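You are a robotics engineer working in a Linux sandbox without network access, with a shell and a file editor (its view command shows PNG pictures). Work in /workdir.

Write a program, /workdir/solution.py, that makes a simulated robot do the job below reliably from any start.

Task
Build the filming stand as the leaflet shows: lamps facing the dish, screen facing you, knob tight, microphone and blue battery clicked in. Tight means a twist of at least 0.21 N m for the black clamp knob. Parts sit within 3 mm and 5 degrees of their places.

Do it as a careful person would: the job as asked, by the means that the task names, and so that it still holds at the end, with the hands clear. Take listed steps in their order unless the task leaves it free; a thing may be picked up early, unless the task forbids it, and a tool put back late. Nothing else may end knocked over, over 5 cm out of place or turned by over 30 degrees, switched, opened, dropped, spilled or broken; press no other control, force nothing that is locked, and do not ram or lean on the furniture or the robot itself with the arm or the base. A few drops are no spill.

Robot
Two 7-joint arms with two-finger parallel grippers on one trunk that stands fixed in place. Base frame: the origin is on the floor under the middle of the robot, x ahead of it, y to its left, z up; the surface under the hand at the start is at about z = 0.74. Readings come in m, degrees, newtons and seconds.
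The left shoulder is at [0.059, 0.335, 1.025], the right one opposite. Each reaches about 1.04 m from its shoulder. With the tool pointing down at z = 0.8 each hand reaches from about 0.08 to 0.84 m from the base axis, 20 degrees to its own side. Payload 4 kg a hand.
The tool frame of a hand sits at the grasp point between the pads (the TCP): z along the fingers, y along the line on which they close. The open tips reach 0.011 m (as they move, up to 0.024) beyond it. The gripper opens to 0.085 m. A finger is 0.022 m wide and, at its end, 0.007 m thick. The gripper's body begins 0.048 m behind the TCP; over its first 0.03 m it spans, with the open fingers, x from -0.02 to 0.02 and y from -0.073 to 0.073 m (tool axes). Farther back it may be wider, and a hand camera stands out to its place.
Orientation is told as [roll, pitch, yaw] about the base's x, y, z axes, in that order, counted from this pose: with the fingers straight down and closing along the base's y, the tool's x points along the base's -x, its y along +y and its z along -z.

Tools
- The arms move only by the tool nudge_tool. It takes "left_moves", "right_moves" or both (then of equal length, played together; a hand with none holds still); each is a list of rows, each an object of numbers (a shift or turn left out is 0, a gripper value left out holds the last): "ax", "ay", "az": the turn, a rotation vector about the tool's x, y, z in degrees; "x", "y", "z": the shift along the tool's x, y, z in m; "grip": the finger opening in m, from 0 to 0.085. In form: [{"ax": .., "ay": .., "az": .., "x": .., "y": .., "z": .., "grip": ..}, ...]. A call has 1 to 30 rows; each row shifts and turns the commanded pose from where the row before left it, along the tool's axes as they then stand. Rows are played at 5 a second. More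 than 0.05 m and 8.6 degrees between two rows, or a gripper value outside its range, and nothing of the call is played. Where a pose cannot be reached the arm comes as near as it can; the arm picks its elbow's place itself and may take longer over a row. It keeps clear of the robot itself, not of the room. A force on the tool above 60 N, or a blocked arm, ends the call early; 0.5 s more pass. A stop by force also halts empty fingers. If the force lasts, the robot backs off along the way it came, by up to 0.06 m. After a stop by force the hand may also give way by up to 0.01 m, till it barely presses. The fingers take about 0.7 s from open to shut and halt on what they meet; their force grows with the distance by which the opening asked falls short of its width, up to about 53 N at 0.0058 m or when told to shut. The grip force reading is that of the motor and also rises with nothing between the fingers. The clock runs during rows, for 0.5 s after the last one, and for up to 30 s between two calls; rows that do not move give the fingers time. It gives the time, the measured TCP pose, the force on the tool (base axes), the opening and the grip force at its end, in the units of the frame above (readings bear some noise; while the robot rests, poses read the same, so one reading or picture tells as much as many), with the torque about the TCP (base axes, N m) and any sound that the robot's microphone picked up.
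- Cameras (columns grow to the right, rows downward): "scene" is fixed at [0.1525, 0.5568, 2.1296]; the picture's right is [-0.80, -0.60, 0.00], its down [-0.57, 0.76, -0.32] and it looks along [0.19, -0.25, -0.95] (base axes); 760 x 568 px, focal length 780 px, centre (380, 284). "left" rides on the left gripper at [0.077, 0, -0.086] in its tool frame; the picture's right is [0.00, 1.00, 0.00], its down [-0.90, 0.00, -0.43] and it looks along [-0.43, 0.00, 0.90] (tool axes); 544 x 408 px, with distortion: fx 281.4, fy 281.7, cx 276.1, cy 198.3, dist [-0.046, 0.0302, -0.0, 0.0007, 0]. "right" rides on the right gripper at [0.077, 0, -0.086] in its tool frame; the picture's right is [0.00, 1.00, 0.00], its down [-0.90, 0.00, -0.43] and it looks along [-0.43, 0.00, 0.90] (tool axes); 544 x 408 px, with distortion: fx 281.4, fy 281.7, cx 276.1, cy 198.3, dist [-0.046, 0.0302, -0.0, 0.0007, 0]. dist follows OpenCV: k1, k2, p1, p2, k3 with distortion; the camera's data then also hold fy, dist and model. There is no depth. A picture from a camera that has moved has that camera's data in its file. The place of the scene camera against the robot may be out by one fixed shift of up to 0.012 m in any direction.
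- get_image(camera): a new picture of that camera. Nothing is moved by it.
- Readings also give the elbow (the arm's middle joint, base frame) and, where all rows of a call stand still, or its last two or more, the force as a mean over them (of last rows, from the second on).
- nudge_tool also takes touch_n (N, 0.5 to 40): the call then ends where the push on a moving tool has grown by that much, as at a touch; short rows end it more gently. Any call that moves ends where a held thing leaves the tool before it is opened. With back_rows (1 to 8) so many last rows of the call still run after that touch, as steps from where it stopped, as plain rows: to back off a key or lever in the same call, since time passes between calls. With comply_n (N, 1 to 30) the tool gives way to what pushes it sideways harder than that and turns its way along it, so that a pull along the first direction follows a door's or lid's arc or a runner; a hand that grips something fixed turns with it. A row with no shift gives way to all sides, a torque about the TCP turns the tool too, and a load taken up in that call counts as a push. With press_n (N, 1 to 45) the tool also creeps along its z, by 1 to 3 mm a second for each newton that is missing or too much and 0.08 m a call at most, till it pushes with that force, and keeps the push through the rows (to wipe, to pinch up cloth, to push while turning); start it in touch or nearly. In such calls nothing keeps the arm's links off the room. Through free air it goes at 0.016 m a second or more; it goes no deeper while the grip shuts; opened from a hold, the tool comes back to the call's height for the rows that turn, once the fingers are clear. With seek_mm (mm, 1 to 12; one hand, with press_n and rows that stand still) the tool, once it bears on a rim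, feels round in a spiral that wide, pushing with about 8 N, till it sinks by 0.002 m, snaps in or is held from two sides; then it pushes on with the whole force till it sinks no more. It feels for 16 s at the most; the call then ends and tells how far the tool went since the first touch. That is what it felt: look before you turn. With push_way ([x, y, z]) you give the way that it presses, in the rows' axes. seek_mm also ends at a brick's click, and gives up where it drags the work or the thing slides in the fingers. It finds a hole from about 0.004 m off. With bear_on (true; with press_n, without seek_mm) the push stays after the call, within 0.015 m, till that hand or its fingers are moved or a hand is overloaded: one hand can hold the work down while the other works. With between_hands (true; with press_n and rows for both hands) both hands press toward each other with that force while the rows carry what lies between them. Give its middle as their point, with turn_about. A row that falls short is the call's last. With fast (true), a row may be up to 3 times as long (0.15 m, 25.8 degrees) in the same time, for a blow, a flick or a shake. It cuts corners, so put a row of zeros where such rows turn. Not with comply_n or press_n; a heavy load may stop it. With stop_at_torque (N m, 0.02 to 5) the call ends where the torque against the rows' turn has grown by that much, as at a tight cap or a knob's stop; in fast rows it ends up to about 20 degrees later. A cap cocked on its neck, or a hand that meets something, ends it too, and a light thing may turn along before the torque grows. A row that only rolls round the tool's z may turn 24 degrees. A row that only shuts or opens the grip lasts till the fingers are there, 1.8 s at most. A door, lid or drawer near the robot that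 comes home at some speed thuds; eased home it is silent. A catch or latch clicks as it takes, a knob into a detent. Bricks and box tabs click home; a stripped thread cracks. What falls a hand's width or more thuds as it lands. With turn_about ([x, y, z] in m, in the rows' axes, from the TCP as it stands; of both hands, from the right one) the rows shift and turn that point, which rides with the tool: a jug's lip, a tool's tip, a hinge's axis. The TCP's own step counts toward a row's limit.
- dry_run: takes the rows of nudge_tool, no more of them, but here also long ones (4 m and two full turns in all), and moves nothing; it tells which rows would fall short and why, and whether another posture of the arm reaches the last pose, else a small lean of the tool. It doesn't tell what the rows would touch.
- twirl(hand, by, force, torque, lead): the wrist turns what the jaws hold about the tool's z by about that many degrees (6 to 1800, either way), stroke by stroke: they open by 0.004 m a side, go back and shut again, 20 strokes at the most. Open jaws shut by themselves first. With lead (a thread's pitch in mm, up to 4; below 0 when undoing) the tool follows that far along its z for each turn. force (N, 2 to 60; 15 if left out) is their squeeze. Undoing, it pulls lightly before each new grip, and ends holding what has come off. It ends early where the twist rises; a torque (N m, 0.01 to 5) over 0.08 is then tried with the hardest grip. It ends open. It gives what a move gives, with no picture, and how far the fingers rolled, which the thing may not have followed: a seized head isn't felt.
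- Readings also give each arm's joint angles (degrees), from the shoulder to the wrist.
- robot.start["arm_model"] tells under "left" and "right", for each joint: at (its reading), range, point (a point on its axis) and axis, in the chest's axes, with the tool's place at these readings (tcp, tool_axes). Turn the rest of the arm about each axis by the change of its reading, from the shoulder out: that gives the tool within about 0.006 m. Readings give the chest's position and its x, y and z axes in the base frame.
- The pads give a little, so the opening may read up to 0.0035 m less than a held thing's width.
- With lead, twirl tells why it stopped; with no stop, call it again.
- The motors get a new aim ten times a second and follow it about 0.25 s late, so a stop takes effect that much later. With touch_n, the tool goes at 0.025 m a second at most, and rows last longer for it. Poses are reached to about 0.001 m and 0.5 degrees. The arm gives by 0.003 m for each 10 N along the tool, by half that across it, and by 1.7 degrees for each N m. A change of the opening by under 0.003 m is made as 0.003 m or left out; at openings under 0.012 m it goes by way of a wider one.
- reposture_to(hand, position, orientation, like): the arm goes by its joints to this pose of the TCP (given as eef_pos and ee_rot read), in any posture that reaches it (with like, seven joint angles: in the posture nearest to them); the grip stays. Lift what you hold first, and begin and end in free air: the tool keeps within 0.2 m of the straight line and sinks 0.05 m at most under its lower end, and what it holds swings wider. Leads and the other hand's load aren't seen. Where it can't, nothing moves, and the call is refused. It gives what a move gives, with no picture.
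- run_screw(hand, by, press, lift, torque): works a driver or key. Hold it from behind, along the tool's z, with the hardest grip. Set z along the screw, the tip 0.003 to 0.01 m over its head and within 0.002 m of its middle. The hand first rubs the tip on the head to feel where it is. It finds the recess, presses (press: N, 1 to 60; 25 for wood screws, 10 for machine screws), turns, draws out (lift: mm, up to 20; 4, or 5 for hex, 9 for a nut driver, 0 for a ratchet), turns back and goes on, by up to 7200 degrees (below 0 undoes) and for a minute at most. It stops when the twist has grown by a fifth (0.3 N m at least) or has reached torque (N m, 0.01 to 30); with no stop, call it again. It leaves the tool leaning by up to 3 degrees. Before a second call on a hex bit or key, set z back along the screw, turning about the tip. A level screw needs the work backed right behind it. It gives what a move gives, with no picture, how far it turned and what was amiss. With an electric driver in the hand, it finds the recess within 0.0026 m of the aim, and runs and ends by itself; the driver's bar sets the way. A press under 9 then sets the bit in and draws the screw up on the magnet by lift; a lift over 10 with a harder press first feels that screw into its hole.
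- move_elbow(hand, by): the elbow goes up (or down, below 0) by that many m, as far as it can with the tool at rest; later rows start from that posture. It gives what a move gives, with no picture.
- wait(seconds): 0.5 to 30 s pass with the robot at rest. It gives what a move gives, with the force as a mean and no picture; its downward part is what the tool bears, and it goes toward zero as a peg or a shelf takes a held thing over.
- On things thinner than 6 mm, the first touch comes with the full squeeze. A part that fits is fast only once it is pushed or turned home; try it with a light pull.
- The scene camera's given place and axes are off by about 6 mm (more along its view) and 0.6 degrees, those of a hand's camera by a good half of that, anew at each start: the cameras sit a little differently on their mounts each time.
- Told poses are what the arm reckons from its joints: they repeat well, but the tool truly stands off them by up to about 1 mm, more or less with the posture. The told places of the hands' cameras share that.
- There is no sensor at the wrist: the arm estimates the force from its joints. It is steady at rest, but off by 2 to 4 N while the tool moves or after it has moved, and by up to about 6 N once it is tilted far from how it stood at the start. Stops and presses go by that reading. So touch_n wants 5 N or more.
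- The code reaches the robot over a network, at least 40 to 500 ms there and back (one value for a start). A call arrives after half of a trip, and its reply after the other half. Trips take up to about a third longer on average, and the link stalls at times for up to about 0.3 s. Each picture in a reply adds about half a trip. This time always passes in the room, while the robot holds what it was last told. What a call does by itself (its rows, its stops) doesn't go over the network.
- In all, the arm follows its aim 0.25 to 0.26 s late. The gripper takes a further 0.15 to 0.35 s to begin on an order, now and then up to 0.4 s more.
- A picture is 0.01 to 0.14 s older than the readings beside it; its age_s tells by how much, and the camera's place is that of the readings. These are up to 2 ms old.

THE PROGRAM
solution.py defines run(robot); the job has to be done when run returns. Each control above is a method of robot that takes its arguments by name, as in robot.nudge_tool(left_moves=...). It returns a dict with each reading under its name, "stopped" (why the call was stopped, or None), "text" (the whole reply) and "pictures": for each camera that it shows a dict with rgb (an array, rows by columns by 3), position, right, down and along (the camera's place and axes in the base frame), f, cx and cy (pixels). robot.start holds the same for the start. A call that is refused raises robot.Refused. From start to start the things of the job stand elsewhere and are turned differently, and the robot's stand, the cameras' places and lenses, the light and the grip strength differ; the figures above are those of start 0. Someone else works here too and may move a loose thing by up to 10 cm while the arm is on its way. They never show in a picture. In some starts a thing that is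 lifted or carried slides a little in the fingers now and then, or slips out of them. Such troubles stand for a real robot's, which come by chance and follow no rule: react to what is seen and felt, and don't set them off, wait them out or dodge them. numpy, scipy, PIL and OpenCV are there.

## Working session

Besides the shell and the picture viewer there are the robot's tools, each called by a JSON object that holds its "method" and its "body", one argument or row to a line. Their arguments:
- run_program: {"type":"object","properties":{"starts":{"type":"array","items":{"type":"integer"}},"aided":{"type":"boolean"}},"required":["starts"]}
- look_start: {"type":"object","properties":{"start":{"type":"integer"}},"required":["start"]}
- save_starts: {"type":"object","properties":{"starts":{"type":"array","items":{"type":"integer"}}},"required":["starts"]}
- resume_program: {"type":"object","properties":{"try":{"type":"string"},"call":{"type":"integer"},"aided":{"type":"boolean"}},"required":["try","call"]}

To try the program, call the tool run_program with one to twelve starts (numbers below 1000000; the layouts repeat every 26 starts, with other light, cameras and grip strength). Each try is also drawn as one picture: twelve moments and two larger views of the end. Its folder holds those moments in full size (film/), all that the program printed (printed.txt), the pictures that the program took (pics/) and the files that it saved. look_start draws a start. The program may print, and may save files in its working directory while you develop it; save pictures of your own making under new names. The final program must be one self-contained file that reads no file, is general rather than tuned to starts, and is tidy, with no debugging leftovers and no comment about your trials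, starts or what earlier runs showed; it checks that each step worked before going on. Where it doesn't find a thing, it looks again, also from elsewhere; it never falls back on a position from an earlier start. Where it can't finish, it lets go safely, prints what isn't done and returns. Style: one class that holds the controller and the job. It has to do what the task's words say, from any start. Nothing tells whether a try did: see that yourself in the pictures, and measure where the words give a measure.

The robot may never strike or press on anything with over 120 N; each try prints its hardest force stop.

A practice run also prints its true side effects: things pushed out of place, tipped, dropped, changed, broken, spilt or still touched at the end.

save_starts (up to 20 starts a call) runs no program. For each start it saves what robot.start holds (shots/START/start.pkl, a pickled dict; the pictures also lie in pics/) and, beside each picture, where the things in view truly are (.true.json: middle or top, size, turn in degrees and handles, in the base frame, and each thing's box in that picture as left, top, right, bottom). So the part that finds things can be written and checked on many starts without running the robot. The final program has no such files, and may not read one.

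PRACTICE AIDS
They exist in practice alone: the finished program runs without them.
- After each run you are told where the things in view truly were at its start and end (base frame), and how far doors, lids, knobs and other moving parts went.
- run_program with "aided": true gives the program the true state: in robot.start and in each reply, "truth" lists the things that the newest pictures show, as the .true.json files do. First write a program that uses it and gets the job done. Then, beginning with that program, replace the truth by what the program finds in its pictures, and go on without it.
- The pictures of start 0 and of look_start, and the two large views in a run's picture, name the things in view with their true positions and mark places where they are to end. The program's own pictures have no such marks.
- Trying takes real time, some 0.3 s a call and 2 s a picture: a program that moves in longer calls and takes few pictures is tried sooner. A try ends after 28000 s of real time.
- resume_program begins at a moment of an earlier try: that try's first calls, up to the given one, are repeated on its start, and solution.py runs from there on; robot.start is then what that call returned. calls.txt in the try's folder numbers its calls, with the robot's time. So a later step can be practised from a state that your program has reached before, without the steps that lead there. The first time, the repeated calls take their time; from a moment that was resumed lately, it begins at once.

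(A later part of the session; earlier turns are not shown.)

```bash
cd /workdir && cat src/d_arm.py src/d_grasp.py; sed -n 283,296p src/e_job.py
```

```text
# ---------------------------------------------------------------------------------------------
# The hand's shape and the arm's kinematics.
# ---------------------------------------------------------------------------------------------

OPEN = 0.085
DOWN = np.diag([-1.0, 1.0, -1.0])
MOUNT = pose(np.stack([EY, turn(EY, -25.5) @ -EX, turn(EY, -25.5) @ EZ], 1), (0.077, 0, -0.086))


def tip_reach(opening):
    """How far the fingertips stand beyond the TCP at an opening."""
    return 0.011 - 0.044 + np.sqrt(0.0575 ** 2 - (np.asarray(opening) / 2 - 0.0055) ** 2)


def bar(start, end, width, thickness):
    """A box between two points of the tool's y-z plane (millimetres)."""
    start, end = np.array([0, *start]) * MM, np.array([0, *end]) * MM
    return pose(swing(EZ, unit(end - start)), (start + end) / 2), np.array([width * MM, thickness * MM, np.linalg.norm(end - start)]) / 2


def finger_boxes(opening):
    """The two finger ends in the tool frame."""
    gap, tip = opening / MM / 2, tip_reach(opening) / MM
    pads = [block(22, 7, tip - 37.5, tip, 0, side * (gap + 3.5)) for side in (-1, 1)]
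    backs = [block(17, 7, tip - 40, tip - 6, 0, side * (gap + 10)) for side in (-1, 1)]
    return box_set([as_box(b) for b in pads + backs])


def link_boxes(opening):
    """The fingers' links and the palm in the tool frame."""
    gap, tip = opening / MM / 2, tip_reach(opening) / MM
    crank = [np.interp(gap, (0, 20, 42.5), values) for values in ((58, 64, 66), (-66, -80, -96))]
    boxes = [as_box(block(38, 44, -70, -48)), as_box(block(38, 88, -100, -66))]
    for side in np.array([(-1, 1), (1, 1)]):
        boxes += [bar(side * (gap + 8, tip - 41), side * (13, -84), 38, 13),
                  bar(side * (gap + 6, tip - 42), side * (gap + 33, tip - 51), 28, 14),
                  bar(side * (gap + 28, tip - 48), side * crank, 22, 14)]
    return box_set(boxes)


WRIST = box_set([as_box(block(76, 76, -160, -97)), as_box(block(88, 88, -355, -160)), as_box(block(22, 34, -124, -81, -44)),
                 as_box(block(36, 96, -180, -143, 50)), as_box(block(36, 10, -128, -102, 54)),
                 (MOUNT @ at(z=-14), np.array([14, 14, 14]) * MM)])


def hand_boxes(opening):
    return joined([finger_boxes(opening), link_boxes(opening), WRIST])


def make_arm(model, chest):
    """The joints of an arm in the base frame, from the robot's own description of it."""
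    return Record(zero=np.array(model['at']), limits=np.array(model['range']).T,
                  points=apply(chest, model['point']), axes=unit(model['axis']) @ chest[:3, :3].T,
                  tool=chest @ pose(Rotation.from_matrix(np.transpose(model['tool_axes'])).as_matrix(), model['tcp']))


def forward(arm, joints):
    """Tool poses, joint points and joint axes for an (n, 7) array of joint angles."""
    steps = turn(arm.axes, joints - arm.zero)
    r, p = np.eye(3), np.zeros((len(joints), 3))
    points, axes = [], []
    for k in range(7):
        points.append(r @ arm.points[k] + p)
        r = r @ steps[:, k]
        axes.append(r @ arm.axes[k])
        p = points[-1] - r @ arm.points[k]
    return pose(r, p) @ arm.tool, np.stack(points, 1), np.stack(axes, 1)


def joint_step(arm, joints, wanted):
    """The smallest change of the joints toward a tool pose, and what was amiss before it."""
    (now,), (points,), (axes,) = forward(arm, joints[None])
    error = np.r_[wanted[:3, 3] - now[:3, 3], rotation_vector(wanted[:3, :3] @ now[:3, :3].T)]
    jacobian = np.hstack([np.cross(axes, now[:3, 3] - points), axes]).T
    step = jacobian.T @ np.linalg.solve(jacobian @ jacobian.T + 1e-4 * np.eye(6), error)
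    return joints + np.degrees(step), np.abs(error).max()


def followed(arm, joints, poses):
    """The joint angles that the arm would take along the poses, or None if it would fall short."""
    track = [joints]
    low = np.minimum(arm.limits[0] + (5, 5, 5, 14, 5, 3, 5), joints - 0.5)
    high = np.maximum(arm.limits[1] - (5, 5, 5, 3, 5, 3, 5), joints + 0.5)
    for t in poses:
        for _ in range(4):
            joints, amiss = joint_step(arm, joints, t)
            if amiss < 0.004:
                break
        if amiss > 0.004 or (joints < low).any() or (joints > high).any() or np.abs(joints - track[-1]).max() > 45:
            return None
        track.append(joints)
    return np.array(track[1:])


def limb_frames(arm, joints):
    """Frames in the middle of the upper arm and the forearm, with z along them."""
    points = forward(arm, joints)[1]
    start, end = points[:, [1, 3]].reshape(-1, 3), points[:, [3, 5]].reshape(-1, 3)
    along = unit(end - start)
    across = unit(np.cross(along, (0.01, 0.02, 1)))
    return pose(np.stack([across, np.cross(along, across), along], -1), (start + end) / 2).reshape(-1, 2, 4, 4)


LIMBS = [box_set([as_box(block(100, 100, -length / 2, length / 2))]) for length in (500, 400)]


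def strain(arm, tools):
    """How awkward tool poses are for an arm with its elbow up: about 0 if easy, infinite if out of reach."""
    shoulder = arm.points[1]
    upper, fore, hand = np.linalg.norm(np.diff([*arm.points[[1, 3, 5]], arm.tool[:3, 3]], axis=0), axis=1)
    offset = tools[..., :3, 3] - hand * tools[..., :3, 2] - shoulder
    reach, way = np.linalg.norm(offset, axis=-1), unit(offset)
    along = (upper ** 2 - fore ** 2 + reach ** 2) / (2 * reach)
    elbow = along[..., None] * way + np.sqrt(np.maximum(upper ** 2 - along ** 2, 0))[..., None] * unit(EZ - way * way[..., 2:])
    bend = angle_between(offset - elbow, tools[..., :3, 2])
    cost = (np.maximum(reach - 0.66, 0) / 0.04) ** 2 + (np.maximum(0.36 - reach, 0) / 0.06) ** 2
    lean = np.degrees(np.arcsin(np.clip(np.sum(unit(offset * (1, 1, 0)) * elbow, -1) / upper, -1, 1)))
    forearm = ((offset - elbow)[..., None, :] @ tools[..., :3, :2])[..., 0, :]
    roll = np.abs(np.degrees(np.arctan2(forearm[..., 1], forearm[..., 0])))
    cost += (np.maximum(bend - 95, 0) / 12) ** 2 + (np.maximum(32 - bend, 0) / 12) ** 2
    cost += (np.maximum(15 - lean, 0) / 6) ** 2 + (np.maximum(roll - 152, 0) / 14) ** 2
    feasible = (reach < 0.72) & (reach > 0.27) & (bend < 112) & (lean > 0) & (offset[..., 0] > 0)
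    return np.where(feasible, cost, np.inf)


def elbow_swivel(arm, joints):
    """By how many degrees the elbow is swung away from its highest place."""
    shoulder, elbow, wrist = forward(arm, joints[None])[1][0, [1, 3, 5]]
    return angle_between(np.cross(wrist - shoulder, elbow - shoulder), np.cross(wrist - shoulder, EZ))


def straight_way(start, end, step=0.045, turn_step=8.2, long_way=False):
    """Tool poses on the straight way to `end`: z swings the short way round while the tool rolls about it."""
    tilt = swing(start[:3, 2], end[:3, 2])
    roll = heading(((tilt @ start[:3, :3]).T @ end[:3, :3])[:, 0])
    roll -= 360 * np.sign(roll) * long_way
    shift = end[:3, 3] - start[:3, 3]
    count = int(np.ceil(max(np.linalg.norm(shift) / step, np.hypot(angle_of(tilt), roll) / turn_step, 1e-6)))
    shares = np.arange(1, count + 1) / count
    tilts = Rotation.from_rotvec(shares[:, None] * rotation_vector(tilt)).as_matrix()
    return pose(tilts @ start[:3, :3] @ turn(EZ, shares * roll), start[:3, 3] + shares[:, None] * shift)


def rows_along(start, poses):
    """The rows for nudge_tool that take the tool through the poses."""
    steps = inverse(np.concatenate([start[None], poses[:-1]])) @ poses
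    values = np.hstack([steps[:, :3, 3], np.degrees(rotation_vector(steps[:, :3, :3]))])
    return [dict(zip(('x', 'y', 'z', 'ax', 'ay', 'az'), map(float, row))) for row in values]


LIFTS = sorted(itertools.product((0, 0.03, 0.07, 0.12, 0.17, 0.23), repeat=2), key=lambda pair: sum(pair) + 0.3 * max(pair))


def plan_route(arm, joints, start, goal, body, obstacles, margin=0.02):
    """A way up, across and down for the hand's boxes: its corners and the joint angles at its end, or None."""
    def clear(poses, least):
        return box_gaps(body, poses, obstacles).min() >= least

    @functools.cache
    def corner(end, lift):
        foot = (start, goal)[end]
        inward = unit((arm.points[1] - foot[:3, 3]) * (1, 1, 0))
        tops = shifted(foot, lift * EZ + np.array([0, 0.3, 0.6, 1])[:, None] * lift * inward)
        top = tops[np.argmin(strain(arm, tops) + (0, 1, 2, 3))]
        least = min(box_gaps(body, foot, obstacles)[0] - 2 * MM, 6 * MM)
        free = clear(top, margin) and clear(straight_way(foot, top, 0.02), least)
        return top if free and (not lift or np.isfinite(strain(arm, top))) else None

    for long_way in (False, True):
        misses = 0
        for rise, fall in LIFTS:
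            up, over = corner(0, rise), corner(1, fall)
            if up is None or over is None or not clear(straight_way(up, over, 0.025, 8, long_way), margin - 3 * MM):
                continue
            legs = [(start, up, False), (up, over, long_way), (over, goal, False)]
            poses = np.concatenate([straight_way(a, b, 0.05, 15, far) for a, b, far in legs])
            track = followed(arm, joints, poses)
            if track is not None:
                limbs = limb_frames(arm, track)
                if all(box_gaps(LIMBS[k], limbs[:, k], obstacles).min() > 0.01 for k in (0, 1)):
                    return Record(legs=legs, joints=track[-1])
            misses += 1
            if misses == 2:
                break
    return None


def tool_rotation(yaw, pitch=0, roll=0):
    return turn(EZ, yaw) @ turn(EY, pitch) @ turn(EX, roll) @ DOWN


SIGHT = turn(EY, -12) @ EZ
STANCES = tool_rotation(*np.array(list(itertools.product(range(0, 360, 15), range(-55, 40, 15), (-25, -12, 0, 12, 25)))).T)


def viewpoints(target, distance):
    """Tool poses from which the hand's camera sees a point well clear of the fingers."""
    return pose(STANCES, target - STANCES @ (distance * SIGHT + MOUNT[:3, 3]))


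# ---------------------------------------------------------------------------------------------
# Grasps: tool poses in a part's own frame, with the width across the jaws and a cost.
# ---------------------------------------------------------------------------------------------

PLAY = 0.008  # the least by which the jaws are opened beyond a part's width


def gripping_faces(shape):
    """Opposite faces that the jaws can span: a frame with y across them, and the points where both are solid."""
    for t, half in zip(shape.handles.poses, shape.handles.halves):
        for a in np.nonzero(half < 0.0405)[0]:
            frame, size = t @ pose(np.roll(np.eye(3), a - 1, 0)), np.roll(half, 1 - a)
            counts = np.clip((size / 0.0008).astype(int), 3, 36)
            x, z = np.meshgrid(*[size[k] * ((np.arange(counts[k]) + 0.5) * 2 / counts[k] - 1) for k in (0, 2)])
            points = np.stack([x.ravel(), 0 * x.ravel(), z.ravel()], 1)
            solid = np.all([boxes_hold(shape.solids, apply(frame, points + side * (size[1] - 0.5 * MM) * EY)) for side in (-1, 1)], 0)
            yield Record(frame=frame, width=2 * size[1], points=points[solid], area=4 * size[0] * size[2] / len(points),
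                         band=0.010, beyond=0.003, edgewise=size[1] > 4.5 * size.min())
    if shape.folds == ROUND:
        radius, bottom, top = shape.drums[np.argmax(shape.drums[:, 0]), :3]
        points = grid_between((-2 * MM, 0, bottom + 0.5 * MM), (2 * MM, 0, top), (2 * MM, 1, MM)).reshape(-1, 3)
        for yaw in (0, 90):
            yield Record(frame=at(yaw=yaw), width=2 * radius, points=points, area=3.5 * MM ** 2,
                         band=0.007, beyond=0.009, edgewise=False)


def face_grasps(face, middle):
    """Rows of tool pose, cost and lever (from the pads' hold to the part's middle) for one pair of faces."""
    for pitch in range(0, 360, 15):
        r = turn(EY, pitch)
        across, along = face.points @ r[:, 0], face.points @ r[:, 2]
        step = max(0.005, np.ptp(across) / 10)
        count = int((np.ptp(across) / 2 + 0.002) / step)
        for offset in (across.max() + across.min()) / 2 + step * np.arange(-count, count + 1):
            band = np.abs(across - offset) < face.band
            if not band.any():
                continue
            first, extent = along[band].min() - 0.7 * MM, np.ptp(along[band]) + 1.4 * MM
            for depth in np.array([2.8, 6, 8.3, 10.3, 13, 16, 20, 25, 31]) * MM:
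                touched = band & (along < first + depth - MM)
                area = touched.sum() * face.area / MM ** 2
                if depth < extent + face.beyond and area > (20 if extent < 0.005 and face.edgewise else 45):
                    hold = face.points[touched].mean(0)
                    cost = 130 / area + 0.5 * ((hold @ r[:, 0] - offset) / 0.008) ** 2 + 3 * face.edgewise
                    for flip in (0, 180):
                        tool = face.frame @ pose(r @ turn(EZ, flip), r @ (offset, 0, first + depth - tip_reach(face.width)))
                        yield tool, cost, (middle - apply(face.frame, hold)) @ tool[:3, :3]


@functools.cache
def grasps_of(kind):
    """Every way to hold a part in which the hand touches it with the pads alone."""
    shape, columns = SHAPES[kind], []
    for face in gripping_faces(shape):
        rows = list(face_grasps(face, shape.skin.mean(0))) if len(face.points) else []
        if rows:
            poses, costs, levers = map(np.array, zip(*rows))
            free = box_gaps(finger_boxes(face.width + 2 * MM), poses, shape.hull, MM) > 0
            free[free] = box_gaps(joined([link_boxes(face.width), WRIST]), poses[free], shape.hull, 0.006) > 0.005
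            count = free.sum()
            columns.append((poses[free], costs[free], levers[free], np.full(count, face.width), np.full(count, face.edgewise)))
    return Record(**dict(zip(('pose', 'cost', 'lever', 'width', 'edgewise'), map(np.concatenate, zip(*columns)))))


def chosen(grasps, which):
    """One grasp, or some, out of a set."""
    return Record(**{name: values[which] for name, values in vars(grasps).items()})


def crowding(widths, tools, ground, others):
    """What it costs that the hand comes near to things at these tool poses; infinite where it would touch."""
    costs = np.full(len(tools), np.inf)
    for width in np.unique(widths):
        opening = min(width + PLAY, OPEN)
        fingers, body = joined([finger_boxes(width), finger_boxes(opening)]), joined([link_boxes(opening), WRIST])
        index = np.nonzero(widths == width)[0]
        index = index[box_gaps(fingers, tools[index], ground, 2 * MM) > 0.9 * MM]
        gaps = box_gaps(finger_boxes(opening), tools[index], others, 0.007)
        index, gaps = index[gaps > 1.5 * MM], gaps[gaps > 1.5 * MM]
        more = box_gaps(body, tools[index], joined([ground, others]), 0.014)
        costs[index] = np.where(more > 0.004, ((0.007 - gaps) / 0.004) ** 2 + ((0.014 - more) / 0.007) ** 2, np.inf)
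    return costs


def is_screened(tools, points, others):
    """Whether something stands between the hand's camera, a little above each tool pose, and each point."""
    eyes, blocked = apply(tools, MOUNT[None, :3, 3])[:, 0] + 0.02 * EZ, np.zeros(len(tools), bool)
    for first in range(0, len(tools), 1000):
        part = slice(first, first + 1000)
        blocked[part] = boxes_hide(others, eyes[part], points[part] + 0.012 * EZ)
    return blocked


def grasp_options(arms, shape, grasps, poses, ground, others, steepest, easy_tilt):
    """Tool poses for each grasp of a part at each pose, and for each hand what they cost."""
    tools = poses[None] @ grasps.pose[:, None]
    tilts = angle_between(tools[..., :3, 2], -EZ)
    levers = (tools[..., :2, :3] @ grasps.lever[:, None, :, None])[..., 0]
    shared = (tilts / easy_tilt) ** 2 + 0.5 * np.sum(levers ** 2, -1) / 0.04 ** 2
    costs, g_p = {}, np.nonzero(tilts < steepest)
    for hand, arm in arms.items():
        costs[hand] = np.full(tilts.shape, np.inf)
        beyond = np.maximum(-tools[..., 1, 3][g_p] * np.sign(arm.points[1, 1]) - 0.1, 0)
        costs[hand][g_p] = shared[g_p] + strain(arm, tools[g_p]) + (beyond / 0.1) ** 2
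    g_p = np.nonzero(np.isfinite(np.min(list(costs.values()), 0)))
    near = crowding(grasps.width[g_p[0]], tools[g_p], ground, others)
    free = np.isfinite(near)
    near[free] += 1.5 * is_screened(tools[g_p][free], apply(poses, shape.middle[None])[g_p[1][free], 0], others)
    for hand in arms:
        costs[hand][g_p] += near
    return Record(tools=tools, costs=costs)


def best_opening(width, tool, others):
    """The opening that leaves the fingers the most room, both to the part and to its neighbours."""
    openings = np.clip(width + np.array([0.022, 0.016, 0.012, PLAY]), 0.014, OPEN)
    room = [min(box_gaps(hand_boxes(opening), tool, others)[0] + MM, (opening - width) / 2) for opening in openings]
    return float(openings[np.argmax(room)])


def opposed(first, second):
    """For two lists of tool poses, 0 where the hands come from different sides and infinite elsewhere."""
    return np.where(first[:, :3, 2] @ second[:, :3, 2].T < 0.3, 0, np.inf)


def apart(first, second):
    """For two lists of tool poses on the base, 0 where the hands have different sockets and infinite elsewhere."""
    return np.where(np.linalg.norm(first[:, None, :3, 3] - second[:, :3, 3], axis=-1) > 0.1, 0, np.inf)


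def balanced(first, second):
    """The same, but only where the line between the hands passes near the base's middle, so that they can lift it."""
    a, b = first[:, None, :3, 3] * (1, 1, 0), second[:, :3, 3] * (1, 1, 0)
    return apart(first, second) + np.where(np.linalg.norm(np.cross(a, unit(b - a)), axis=-1) < 0.04, 0, np.inf)


def grasp_pairs(grasps, first, second, suiting):
    """Pairs of grasps, from two lists of costs, that two hands can have on a part at once; the cheapest first."""
    a, b = [np.argsort(costs)[:min(np.isfinite(costs).sum(), 500)] for costs in (first, second)]
    i, j = np.nonzero(suiting(grasps.pose[a], grasps.pose[b]) == 0)
    order = np.argsort(first[a[i]] + second[b[j]])[:40000]
    a, b = a[i[order]], b[j[order]]
    between, gaps = inverse(grasps.pose[a]) @ grasps.pose[b], np.zeros(len(a))
    for widths in np.unique(np.c_[grasps.width[a], grasps.width[b]], axis=0):
        index = np.nonzero((grasps.width[a] == widths[0]) & (grasps.width[b] == widths[1]))[0]
        one, two = [joined([finger_boxes(width), finger_boxes(min(width + 0.014, OPEN))]) for width in widths]
        index = index[box_gaps(some(two, [0, 1, 4, 5]), between[index], some(one, [0, 1, 4, 5]), 0.005) > 0.004][:1200]
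        one, two = [hand_boxes(min(width + 0.014, OPEN)) for width in widths]
        gaps[index] = box_gaps(two, between[index], one, 0.012)
    costs = np.where(gaps > 0.004, first[a] + second[b] + ((0.012 - gaps) / 0.006) ** 2, np.inf)
    return [(costs[k], a[k], b[k]) for k in np.argsort(costs)[:12] if np.isfinite(costs[k])]


def loaded_hand(shape, grasp):
    return joined([hand_boxes(grasp.width), placed(shape.hull, inverse(grasp.pose))])


def cleared(body, tool, obstacles, least=0.03):
    """The lowest pose straight above a tool pose at which the body is well clear of the obstacles."""
    tools = shifted(tool, (least + np.arange(0, 0.2, 0.005))[:, None] * EZ)
    free = box_gaps(body, tools, obstacles) > 0.0145
    return tools[np.argmax(free) if free.any() else -1]


def meeting_poses(arms, grasps, shape, obstacles):
    """Poses of a part, low over the table, at which each hand comes to its grasp from its own side; the best first."""
    r = Rotation.random(1500, 0).as_matrix()
    points = grid_between((0.44, -0.12, 0.9), (0.56, 0.2, 1.11), (0.06, 0.1, 0.07)).reshape(-1, 1, 3)
    poses = pose(r, points - r @ shape.middle).reshape(-1, 4, 4)
    costs = 6 * (poses[:, 2, 3] - TABLE)
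    for hand, arm in arms.items():
        tools = poses @ grasps[hand].pose
        costs += strain(arm, tools) + (angle_between(tools[:, :3, 2], (0.4, -np.sign(arm.points[1, 1]), -0.8)) / 30) ** 2
    poses = poses[np.argsort(costs)[:min(np.isfinite(costs).sum(), 600)]]
    for grasp in grasps.values():
        body = joined([loaded_hand(shape, grasp), placed(hand_boxes(OPEN), pose(position=-0.06 * EZ))])
        poses = poses[box_gaps(body, poses @ grasp.pose, obstacles, 0.04) > 0.035]
    return best_distinct(Record(middle=shape.middle, radius=0.1, symmetries=np.eye(4)[None]), poses, -np.arange(len(poses)), 0.07, 6)


def base_way(start, target, swing_by, lift, body, fixed, loose):
    """The cost and the poses of the way with the most room on which the base, raised by `lift`, turns and gets to a point."""
    yaw, (x, y) = heading(start[:3, 0]), start[:2, 3]
    count = int(abs(swing_by) / 7.5) + 1
    yaws = [yaw] * int(np.linalg.norm(target - (x, y)) / 0.015 + 1) + [yaw + swing_by * (k + 1) / count for k in range(count)]
    ahead = round((target[0] - x) / 0.01) * 0.01
    low, high = (x + min(ahead, 0) - 0.04, y - 0.054, TABLE), (x + max(ahead, 0) + 0.04, y + 0.054, TABLE)
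    places = grid_between(low, high, (0.01, 0.006, 1)).reshape(-1, 3)
    steps = (np.linalg.norm(places[:, None] - places, axis=-1) / 0.02) ** 2
    away = np.sum((places[:, :2] - target) ** 2, 1) / 0.04 ** 2
    totals, trail = np.where(np.linalg.norm(places[:, :2] - (x, y), axis=1) < MM, 0, np.inf), []

    @functools.cache
    def stage(yaw, height):
        frames = pose(turn(EZ, yaw), places + height * EZ)
        hard, soft = box_gaps(body, frames, fixed, 0.014), box_gaps(body, frames, loose, 0.012)
        return frames, 60 * (hard < 2 * MM) + ((0.014 - hard) / 0.008) ** 2 + np.minimum((0.012 - soft) / 0.006, 2.5) ** 2

    for yaw in yaws + yaws[-1:] * 2:
        frames, costs = stage(yaw, lift)
        trail.append((frames, np.argmin(totals + steps, 1)))
        totals = np.min(totals + steps, 1) + costs + 0.1 * away
    totals += 10 * away + 3 * stage(yaw, 0)[1]
    k = np.argmin(totals)
    cost, way = totals[k], [stage(yaw, 0)[0][k]]
    for frames, before in reversed(trail):
        way.append(frames[k])
        k = before[k]
    return cost, np.array([start, shifted(start, lift * EZ), *way[::-1]])
                for side in (-1, 1) if k < 2 else (1, -1):
                    views += self.look_at(hand, tray.pose[:3, 3] + 0.02 * EX + side * 0.14 * turn(EZ, yaw) @ EX, 0.35, yaw=yaw)
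                if k < 3:
                    views += self.look_at(hand, self.built['base'].pose[:3, 3], 0.3, yaw=yaw + 20 * SIDE[hand])
        return views

    def work_area(self):
        """Two corners of the part of the table where the kit may lie."""
        trays = np.array([self.furniture[name].pose[:2, 3] for name in TRAYS])
        return np.array([self.edge, trays[:, 1].min() - 0.36]), trays.max(0) + (0.33, 0.33)

    def find_furniture(self):
        """Finds the trays, the base and the leaflet from high above, and returns the views."""
        views = [self.view_of(hand, self.robot.start['pictures'][hand]) for hand in HANDS]
```

```bash
cd /workdir && cat harness.py build.py dev.py sm.sh lg.sh tmp/ed.py; ls runs | tail -30; ls tmp/*.py
```

```text
# ===== development harness (never part of the final file) =====
import os, pickle, time, traceback, io, json
np.set_printoptions(precision=2, suppress=True, linewidth=200)
_LOG = open('log.txt', 'w', buffering=1); _DEPTH = [0]; _B = [None]; _T0 = time.time(); _print = print; _TROUBLES = []
os.makedirs('ov', exist_ok=True)
def _log(*a): _print(' ' * _DEPTH[0] + ' '.join(str(x) for x in a), file=_LOG)
def print(*a):
    _log('!!', *a); _TROUBLES.append(' '.join(map(str, a)))
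def _show(t): return 'None' if t is None else f"{np.round(t[:3,3]*1000,1)}{np.round(Rotation.from_matrix(t[:3,:3]).as_euler('xyz',degrees=True),1)}"
def _diff(a, b):
    d = inverse(a) @ b; return f"{np.round(d[:3,3]*1000,1)}{np.round(np.degrees(rotation_vector(d[:3,:3])),1)}"
def _kind(shape): return next((k for k, v in SHAPES.items() if v is shape), '?')
class _Pickler(pickle.Pickler):
    def persistent_id(self, o): return _kind(o) if isinstance(o, Record) and hasattr(o, 'skin_paints') else None
class _Unpickler(pickle.Unpickler):
    def persistent_load(self, k): return SHAPES[k]
class _Logged:
    def __init__(s, robot, n): s.r, s.start, s.Refused, s.n, s.truth, s.clock = robot, robot.start, robot.Refused, n, None, 0
    def __getattr__(s, name):
        def call(**k):
            s.n += 1
            try: R = getattr(s.r, name)(**k)
            except s.r.Refused as e:
                _log(f'#{s.n} {name} REFUSED', e); raise
            if name == 'get_image':
                s.truth = R.get('truth'); return R
            h = k.get('hand') or ('left' if 'left_moves' in k else 'right'); rows = k.get(h + '_moves', [])
            opts = {a: (np.round(b, 2).tolist() if isinstance(b, list) else b) for a, b in k.items() if not a.endswith('_moves') and a != 'hand' and b is not False}
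            extra = '|'.join(l for l in R['text'].split('\n') if not l.startswith(('left_', 'right_', 'chest', 'clock', 'stopped', 'stops so', 'left joints', 'right joints')))
            s.clock = R['clock']
            _log(f"#{s.n} t={R['clock']:.0f} {name[:5]} {h[0]} n={len(rows)} {opts or ''} p={np.round(np.array(R[h+'_eef_pos'])*1000,1)} r={np.round(R[h+'_ee_rot'])} F={np.array(R[h+'_wrist_force'])} w={R[h+'_width']*1000:.1f} g={R[h+'_grasp_force']:.0f} q={np.round(R[h+'_joint angles']).astype(int)}",
                 ('STOP ' + R['stopped'][:150]) if R['stopped'] else '', extra[:200])
            return R
        return call
def _brief(x):
    if isinstance(x, Record):
        if hasattr(x, 'name'): return x.name
        if hasattr(x, 'kind'): return x.kind + '@' + _show(x.pose)
        if hasattr(x, 'second'): return f'plan(cost={x.cost:.1f} {x.hand} {_brief(x.grasp)} second={_brief(x.second)})'
        if hasattr(x, 'edgewise') and x.pose.ndim == 2: return f'grasp({_show(x.pose)} w={x.width*1000:.0f} c={x.cost:.1f})'
        if hasattr(x, 'evidence'): return f"found({_show(x.pose)} due={x.due:.0f} e={x.edges:.2f} c={x.colours:.2f} lead={getattr(x,'lead',9):.2f})"
        return '.'
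    if isinstance(x, np.ndarray): return _show(x) if x.shape == (4, 4) else str(x.round(3)) if x.size < 8 else f'[{len(x)}]'
    if isinstance(x, (list, tuple)): return '(' + ' '.join(map(_brief, x)) + ')' if len(x) < 4 else f'[{len(x)}]'
    return f'{x:.4f}' if isinstance(x, float) else str(x)[:30]
def _traced(name):
    f = getattr(StandBuilder, name)
    def g(self, *a, **k):
        _log(f'> {name}', *map(_brief, a)); _DEPTH[0] += 1; t = time.process_time()
        try: out = f(self, *a, **k)
        finally: _DEPTH[0] -= 1
        if out is not None or time.process_time() - t > 3: _log(f'< {name} cpu={time.process_time()-t:.1f}', _brief(out))
        return out
    setattr(StandBuilder, name, g)
for _n in ('find_everything find_furniture find_in look_closer find_again find_base_again plan_transfer plan_passing reach_round carry_base look_across find_placed check_stand pass_over put_down set_aside '
           'free_hand place_base plan_base insert press_in tighten push_home see_seated unwind inspect').split():
    if hasattr(StandBuilder, _n): _traced(_n)
def _tile(view, shape, t, others, size=300):
    px = project(view, apply(t, shape.corners))[0].clip(0, view.size); c = (px.min(0) + px.max(0)) / 2
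    r = min(max((px.max(0) - px.min(0)).max() / 2 * 1.3, 40), 272); z = size / (2 * r); off = c - r
    img = cv2.warpAffine(view.image, np.array([[z, 0, (-off[0] + 0.5) * z - 0.5], [0, z, (-off[1] + 0.5) * z - 0.5]]), (size, size), flags=cv2.INTER_CUBIC).clip(0, 255).astype(np.uint8)
    idx, w = visible_edges(view, shape, t, others); P = apply(t, shape.points[idx]); T = shape.tangents[idx] @ t[:3, :3].T * shape.lengths[idx][:, None] * 0.2
    for p, q in zip(*[(project(view, P + s * T)[0] - off + 0.5) * z - 0.5 for s in (-1, 1)]): cv2.line(img, tuple((p * 16).astype(int)), tuple((q * 16).astype(int)), (0, 255, 0), 1, cv2.LINE_AA, 4)
    return np.ascontiguousarray(img[::-1, ::-1])
_COUNT = [0]
def _note(tag, shape, t0, found, views, known, **more):
    _COUNT[0] += 1; n = _B[0].robot.n; name = f'ov/{n:04d}_{_COUNT[0]:03d}_{tag}_{_kind(shape).replace(" ","")}'
    _log(f'~ {name[3:]} d={_diff(t0, found.pose)} due={found.due:.0f} e={found.edges:.2f} c={found.colours:.2f}')
    img = np.hstack([_tile(v, shape, found.pose, known) for v in views[:3]]); cv2.putText(img, name[3:], (2, 12), 0, 0.42, (255, 255, 0)); cv2.imwrite(name + '.jpg', img[..., ::-1], [1, 92])
    with open(name + '.pkl', 'wb') as f: _Pickler(f).dump(dict(shape=shape, t=t0, pose=found.pose, views=[v.call for v in views], known=known, **more))
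_refitted = refitted
def refitted(shape, t, views, known, *a, **k):
    found = _refitted(shape, t, views, known, *a, **k)
    import sys; _note(sys._getframe(1).f_code.co_name, shape, t, found, views, known, args=a, kw=k); return found
_seated_fit = StandBuilder.seated_fit
def _seated_fit2(self, part, step, views):
    found = _seated_fit(self, part, step, views)
    if views: _note('seated', part.shape, self.seat_of(step), found, views, self.known(part))
    return found
StandBuilder.seated_fit = _seated_fit2
_view_of = StandBuilder.view_of
def _view_of2(self, hand, picture):
    v = _view_of(self, hand, picture); v.call = f'{self.robot.n:04d}_{hand}'
    with open(f'ov/v{v.call}.pkl', 'wb') as f: pickle.dump(dict(picture=picture, hand=hand, tool=v.tool, blinds=v.blinds, correction=self.corrections[hand], truth=self.robot.truth), f)
    return v
StandBuilder.view_of = _view_of2
_persist = StandBuilder.persist
def _persist2(self, name, *a, **k):
    state = {k: v for k, v in vars(self).items() if k != 'robot'}; state['readings'] = {k: v for k, v in self.readings.items() if k != 'pictures'}
    with open(f'ck_{name.replace(" ", "_")}.pkl', 'wb') as f: _Pickler(f).dump((self.robot.n, state))
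    _log(f'===== {name} after call {self.robot.n} t={self.robot.clock:.0f} real={time.time()-_T0:.0f}')
    if name == _STOP: raise KeyboardInterrupt
    out = _persist(self, name, *a, **k)
    return out
StandBuilder.persist = _persist2
def run(robot):
    b = _B[0] = StandBuilder(_Logged(robot, 0) if not _RESUME else _Logged(Record(**{**{k: getattr(robot, k) for k in dir(robot) if not k.startswith('_')}, 'start': pickle.load(open('/workdir/shots/0/start.pkl', 'rb'))}), 0))
    if _RESUME:
        b.robot.n, state = _Unpickler(open(_RESUME, 'rb')).load(); vars(b).update(state); b.find_everything = lambda: None
    try: b.run()
    except KeyboardInterrupt: pass
    except Exception: _log(traceback.format_exc()); _TROUBLES.append(traceback.format_exc()[-600:])
    with open('ck_end.pkl', 'wb') as f: _Pickler(f).dump((b.robot.n, {k: v for k, v in vars(b).items() if k not in ('robot', 'readings')}))
    _print('\n'.join(t[:600 if 'Traceback' in t or 'File' in t else 110] for t in _TROUBLES[:5] + _TROUBLES[5:][-2:]))
    _print(f'troubles={len(_TROUBLES)} calls={b.robot.n} t={b.robot.clock:.0f} real={time.time()-_T0:.0f} cpu={time.process_time():.0f}')
"""python build.py [final] [resume=ck.pkl] [stop=name]"""
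import glob,sys,re
text=''.join(open(f).read() for f in sorted(glob.glob('/workdir/src/*.py')))
o=dict(a.split('=') for a in sys.argv[1:] if '=' in a)
if 'final' not in sys.argv:
    r=o.get('resume'); r=r and '/workdir/'+r
    text+=f"\n\n_RESUME={r!r}\n_STOP={o.get('stop')!r}\n"+open('/workdir/harness.py').read()
    if r:
        name=r.split('ck_')[-1][:-4].replace('_',' ')
        print([l for l in open(r.rsplit('/',1)[0]+'/log.txt') if l.startswith('===== '+name+' after')])
open('/workdir/solution.py','w').write(text);compile(text,'solution.py','exec');print(len(text.split('\n')),'lines')
import pickle,sys,time,glob,json,os
for f in sorted(glob.glob('/workdir/src/*.py')): exec(compile(open(f).read(),f,'exec'))
from PIL import Image
np.set_printoptions(precision=2,suppress=True,linewidth=150)
def show(t): return 'None' if t is None else f"{np.round(t[:3,3]*1000,1)} {np.round(Rotation.from_matrix(t[:3,:3]).as_euler('xyz',degrees=True),1)}"
def diff(a,b):
    d=inverse(a)@b; return f"{np.round(d[:3,3]*1000,1)}{np.round(np.degrees(rotation_vector(d[:3,:3])),1)}"
def brief(x): return 'None' if x is None else f"{show(x.pose)} due={x.due:.0f} e={x.edges:.2f} c={x.colours:.2f} ev={x.evidence:.0f} lead={getattr(x,'lead',9):.2f}"
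class Unp(pickle.Unpickler):
    def persistent_load(self,k): return SHAPES[k]
def load(p): return Unp(open(p,'rb')).load()
def rundir(run): return run if '/' in run else '/workdir/runs/'+run
def state(run,name='base'): return Record(**load(f'{rundir(run)}/ck_{name}.pkl')[1])
def view(run,call,corr=None):
    e=pickle.load(open(glob.glob(f'{rundir(run)}/ov/v{call}*.pkl')[0],'rb'));v=make_view(e['picture'],e['hand'],e['tool'],e['blinds'],corr[e['hand']] if corr else e['correction']);v.call=call;v.truth=e['truth'];return v
def views(run,lo=0,hi=9999,corr=None): return [view(run,os.path.basename(f)[1:-4],corr) for f in sorted(glob.glob(f'{rundir(run)}/ov/v*.pkl')) if lo<=int(os.path.basename(f)[1:5])<=hi]
def case(run,key):
    c=Record(**load(glob.glob(f'{rundir(run)}/ov/{key}*.pkl')[0]));c.views=[view(run,k) for k in c.views];return c
def draw(img,view,shape,t,others=(),col=(0,255,0),z=1,off=(0,0)):
    idx,w=visible_edges(view,shape,t,others)
    P=apply(t,shape.points[idx]);T=shape.tangents[idx]@t[:3,:3].T*shape.lengths[idx][:,None]*0.22
    a=(project(view,P-T)[0]-off+0.5)*z-0.5;b=(project(view,P+T)[0]-off+0.5)*z-0.5
    for p,q in zip(a,b): cv2.line(img,tuple((p*16).astype(int)),tuple((q*16).astype(int)),col,1,cv2.LINE_AA,4)
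def tile(view,items,size=380,zoom=1.0,full=False,bare=False,gamma=1):
    if full:
        img=view.image.clip(0,255).astype(np.uint8).copy();z=1;off=np.zeros(2)
    else:
        sh,t=items[0];px=project(view,apply(t,sh.corners))[0].clip(0,view.size);c=(px.min(0)+px.max(0))/2;r=min(max((px.max(0)-px.min(0)).max()/2*1.15/zoom,20),272);z=size/(2*r);off=c-r
        M=np.array([[z,0,(-off[0]+0.5)*z-0.5],[0,z,(-off[1]+0.5)*z-0.5]])
        img=cv2.warpAffine(view.image,M,(size,size),flags=cv2.INTER_CUBIC).clip(0,255).astype(np.uint8)
    if gamma!=1: img=(255*(img/255)**gamma).astype(np.uint8)
    for k,(sh,t) in enumerate([] if bare else items): draw(img,view,sh,t,items[:k]+items[k+1:],z=z,off=off,col=(0,255,0) if k==0 or full else (0,200,255))
    return np.ascontiguousarray(img[::-1,::-1])
def save(T,nc=4,name='/workdir/tmp/m.png'):
    T=list(T)
    while len(T)%nc:T.append(T[0]*0)
    Image.fromarray(np.vstack([np.hstack(T[i:i+nc]) for i in range(0,len(T),nc)])).save(name)
def items(st,*without): return [(t.shape,t.pose) for t in [*st.furniture.values(),*st.parts] if t.pose is not None and t.kind not in without]
NAMES={'camera stand base':'base','small tasting dish':'dish','white reflector card':'card','blue monitor':'monitor','white power bank':'power bank','square column':'column','red boom':'boom','small black camera':'camera','orange windshield':'windshield','lamp stalk':'stalk','grey lamp head':'head','yellow lamp battery':'yellow battery','lamp diffuser':'diffuser'}
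def truths(s):
    seen={}
    for f in glob.glob(f'/workdir/shots/{s%26}/pics/*.true.json'):
        for t in json.load(open(f))['things']:
            if t['name'] in NAMES: seen[(NAMES[t['name']],tuple(t['centre']))]=dict(t,kind=NAMES[t['name']])
    return list(seen.values())
#!/bin/bash
# sm.sh NNN : troubles per run
for d in /workdir/runs/$1_start*; do s=${d##*start}; echo "-- $s (L$((s%26))) $(tail -1 $d/printed.txt | cut -c1-80)"; grep -E '^ *!!' $d/log.txt | sed 's/^ *!! //' | cut -c1-${W:-110} | uniq -c | sed -E 's/^ +1 /  /; s/^ +([0-9]+) /  \1x /' | head -${2:-8}; grep -A30 Traceback $d/log.txt | tail -3 | cut -c1-160; done
#!/bin/bash
# lg.sh run "step" [maxlines] : compact log of one step
awk -v s="===== $2 after" 'index($0,"=====")==1{p=(index($0,s)==1)} p' /workdir/runs/$1/log.txt | sed -E "s/\{'fast': True\}/F/; s/ q=\[[^]]*\]//; s/ +/ /g; s/\[ /[/g; s/\. / /g; s/\.\]/]/g; s/nudge //; s/the force on the tool changed by as much as was asked/touch/; s/'touch_n': /t/; s/ g=[0-9]+//; s/-0\b/0/g; s/ t=[0-9]+//" | cut -c1-${W:-170} | head -${3:-60}
import re
def sub(f,a,b,n=1):
    p='/workdir/src/'+f if '/' not in f else f; s=open(p).read()
    assert s.count(a)>=1,('missing',a[:80])
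    assert n==0 or s.count(a)==n,('count',s.count(a),a[:80])
    open(p,'w').write(s.replace(a,b))
def redef(f,name,text):
    """replace a function/method by name (text includes its def line)"""
    p='/workdir/src/'+f; s=open(p).read()
    m=re.search(r'^( *)(@[^\n]*\n *)?def '+name+r'\(',s,re.M); assert m,name
    ind=len(m.group(1)); rest=s[m.end():]
    e=re.search(r'\n+(?= {0,%d}[^ \n)])'%ind,rest)
    end=m.end()+(e.start() if e else len(rest.rstrip('\n')))
    if not text: 
        open(p,'w').write(s[:m.start()].rstrip('\n')+s[end:]); return
    open(p,'w').write(s[:m.start()]+text.strip('\n')+s[end:])
009_start8
010_start8
011_start8
012_start26
012_start27
012_start29
012_start35
013_start26
013_start29
014_start27
014_start30
014_start31
014_start32
014_start33
014_start34
015_start26
015_start30
015_start31
016_start52
016_start54
016_start55
016_start56
016_start61
016_start62
016_start64
016_start65
016_start67
016_start70
016_start73
016_start75
tmp/a1.py
tmp/a2.py
tmp/c_vision_old.py
tmp/cal.py
tmp/crop.py
tmp/det.py
tmp/e1.py
tmp/e2.py
tmp/e3.py
tmp/ed.py
tmp/fake.py
tmp/fb.py
tmp/fh.py
tmp/fh2.py
tmp/found.py
tmp/fp.py
tmp/ft.py
tmp/fu.py
tmp/fu2.py
tmp/fur.py
tmp/g1.py
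tmp/ik.py
tmp/lay.py
tmp/leaf.py
tmp/mount.py
tmp/ortho.py
tmp/p1.py
tmp/p2.py
tmp/seed.py
tmp/sh.py
tmp/sheet.py
tmp/sim.py
tmp/summ.py
tmp/t1.py
tmp/t2.py
tmp/v1.py
tmp/wall.py
tmp/walls.py
tmp/why.py
```

```bash
cd /workdir && W=190 ./lg.sh 016_start54 'microphone' 75 | tail -42; grep -h "heard" runs/016_*/log.txt | sed -E 's/.*heard/heard/' | cut -c1-60 | sort | uniq -c
```

```text
 #368 r n=8 {t8} p=[543.6 -82.9 782.2] r=[-15 0 -89] F=[-1.1 -2.4 0.6] w=40.3 
#369 r n=2 p=[543.6 -83 782.5] r=[-15 0 -89] F=[-1.5 -2.4 0.9] w=17.2 
#370 r n=4 p=[544 -83.1 813.2] r=[-15 0 -89] F=[-1 0.5 -1 ] w=17.2 
> pass_over right plan(cost=8.8 right grasp([-24.3 0 21.5][180 -90 0] w=18 c=2.7) second=grasp([0 0 67.6][-180 0 -90] w=18 c=0.8))
 #371 r n=9 p=[559.2 -143.2 911.4] r=[11 44 -80] F=[0.2 -1 0.3] w=17.2 
 ~ 0372_134_see_held_microphone d=[0.1 0.1 0.7][0.1 0.4 0 ] due=287 e=0.75 c=0.91
 #373 l n=15 F p=[544.9 -50.3 967.4] r=[45 8 -178] F=[0.1 0.4 2.3] w=85.1 
 ~ 0374_135_pass_over_microphone d=[0.2 0.1 0.1][0.2 0.4 0 ] due=171 e=0.82 c=0.62
 #375 l n=3 p=[548 -49.4 968.1] r=[46 8 -178] F=[0.3 0.1 1.9] w=32.3 
 #376 l n=16 {t8} p=[555.4 -93.6 925.6] r=[46 8 -178] F=[-2.2 1.2 1.7] w=32.3 
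 #377 l n=2 p=[555.5 -93.3 925.5] r=[46 8 -178] F=[-2.6 1 1.5] w=18.2 
 #378 r n=2 p=[559.2 -143.4 911.4] r=[11 44 -80] F=[0.5 -1.5 0.3] w=31.7 
 #379 r n=7 p=[555.5 -185.3 954.1] r=[11 43 -80] F=[-1 -1.6 0 ] w=31.7 
 #380 r n=7 F p=[409.6 -401.9 1069.3] r=[0 0 -90] F=[0.5 -1 0.3] w=31.7 
> insert left microphone [650 131.4 919.8][0.3 0.1 -77.8]
 #381 l n=26 p=[664.2 134 1016 ] r=[0 0 12] F=[0 1.1 1.6] w=18.2 
 ~ 0382_136_see_held_microphone d=[0.1 0.1 0 ][0.2 0.1 0 ] due=269 e=0.70 c=0.69
 ~ 0382_137_see_stand_base d=[0 0.1 0 ][0 0 0] due=591 e=0.50 c=0.75
 ~ 0382_138_see_stand_boom d=[0.1 0.4 0.1][0.8 0.3 0.1] due=443 e=0.82 c=0.92
 #383 l n=2 p=[651 132.3 1015.8] r=[0 1 12] F=[0.3 0.1 2.2] w=18.2 
 #384 l n=3 {t8} p=[650.8 131.9 1004.4] r=[0 1 12] F=[0.8 0.1 1.7] w=18.2 
 ~ 0385_139_see_held_microphone d=[0.1 0.4 0.2][0.3 0.1 0 ] due=270 e=0.69 c=0.67
 ~ 0385_140_see_stand_base d=[0.2 0.2 0 ][0 0 0.2] due=718 e=0.53 c=0.75
 ~ 0385_141_see_stand_boom d=[0.2 0.1 0 ][0 0.4 0.2] due=626 e=0.71 c=0.88
 #386 l n=2 p=[650.7 131.7 1002 ] r=[0 1 12] F=[0.5 0 2.4] w=18.2 
 > press_in left microphone [650.5 132.1 984.9][-179.5 0.5 -167.8] [0.01 0.01 1 ] 0.0000
 #387 l n=5 {t6} p=[651.6 131.9 987.6] r=[0 0 12] F=[0.5 0.6 3.2] w=18.2 STOP stopped in row 5 (left hand): touch; the commanded pose now lies on the row's line, as far along as th 
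 #388 l n=2 {t10} p=[651.4 131.5 987.4] r=[0 0 12] F=[0.5 0.7 7.9] w=18.2 
 < press_in cpu=0.0 0.0025
 #389 l n=8 {'press_n': 20, 'push_way': [0.01, 0.0, 1.0]} p=[651.5 131.2 986.9] r=[0 0 12] F=[0.8 1.9 19.3] w=18.2 
 #390 l n=8 {'press_n': 32, 'push_way': [0.02, 0.0, 1.0]} p=[652.3 131 985.2] r=[-1 -1 12] F=[-2 3.3 31.7] w=18.2 heard: snap
 #391 l n=8 {'press_n': 45, 'push_way': [0.03, 0.0, 1.0]} p=[653.1 131.2 981.3] r=[-1 -1 12] F=[-3.8 4.2 44.5] w=18.2 
#392 l n=2 p=[652.3 130.8 981.6] r=[0 -1 12] F=[0.2 0.9 2 ] w=40.3 
#393 l n=3 p=[650.8 131.3 987.6] r=[0 1 12] F=[0.5 0.9 1.7] w=40.3 
> see_seated left microphone@[654.4 130.6 915 ][1.2 0.7 -77.8] microphone
 #394 l n=2 p=[650.7 131.4 986.8] r=[0 1 12] F=[0.2 0.4 1.7] w=85.1 
 ~ 0395_142_see_stand_base d=[0.1 0.2 0 ][0 0 0.1] due=686 e=0.50 c=0.80
 ~ 0395_143_see_stand_boom d=[0.6 0.7 0.1][0 0 0.6] due=642 e=0.69 c=0.82
 ~ 0395_144_seated_microphone d=[0 0.2 0.4][0.6 0.4 0.1] due=258 e=0.72 c=0.79
< see_seated cpu=0.2 0.0004
> push_home microphone@[649 131.6 919 ][0.1 0.3 -92.1] microphone
 #396 l n=2 p=[650.8 131.6 987.3] r=[0 1 12] F=[0.2 0.7 1.3] w=17.5 
      3 heard: snap
      3 heard: thud
```

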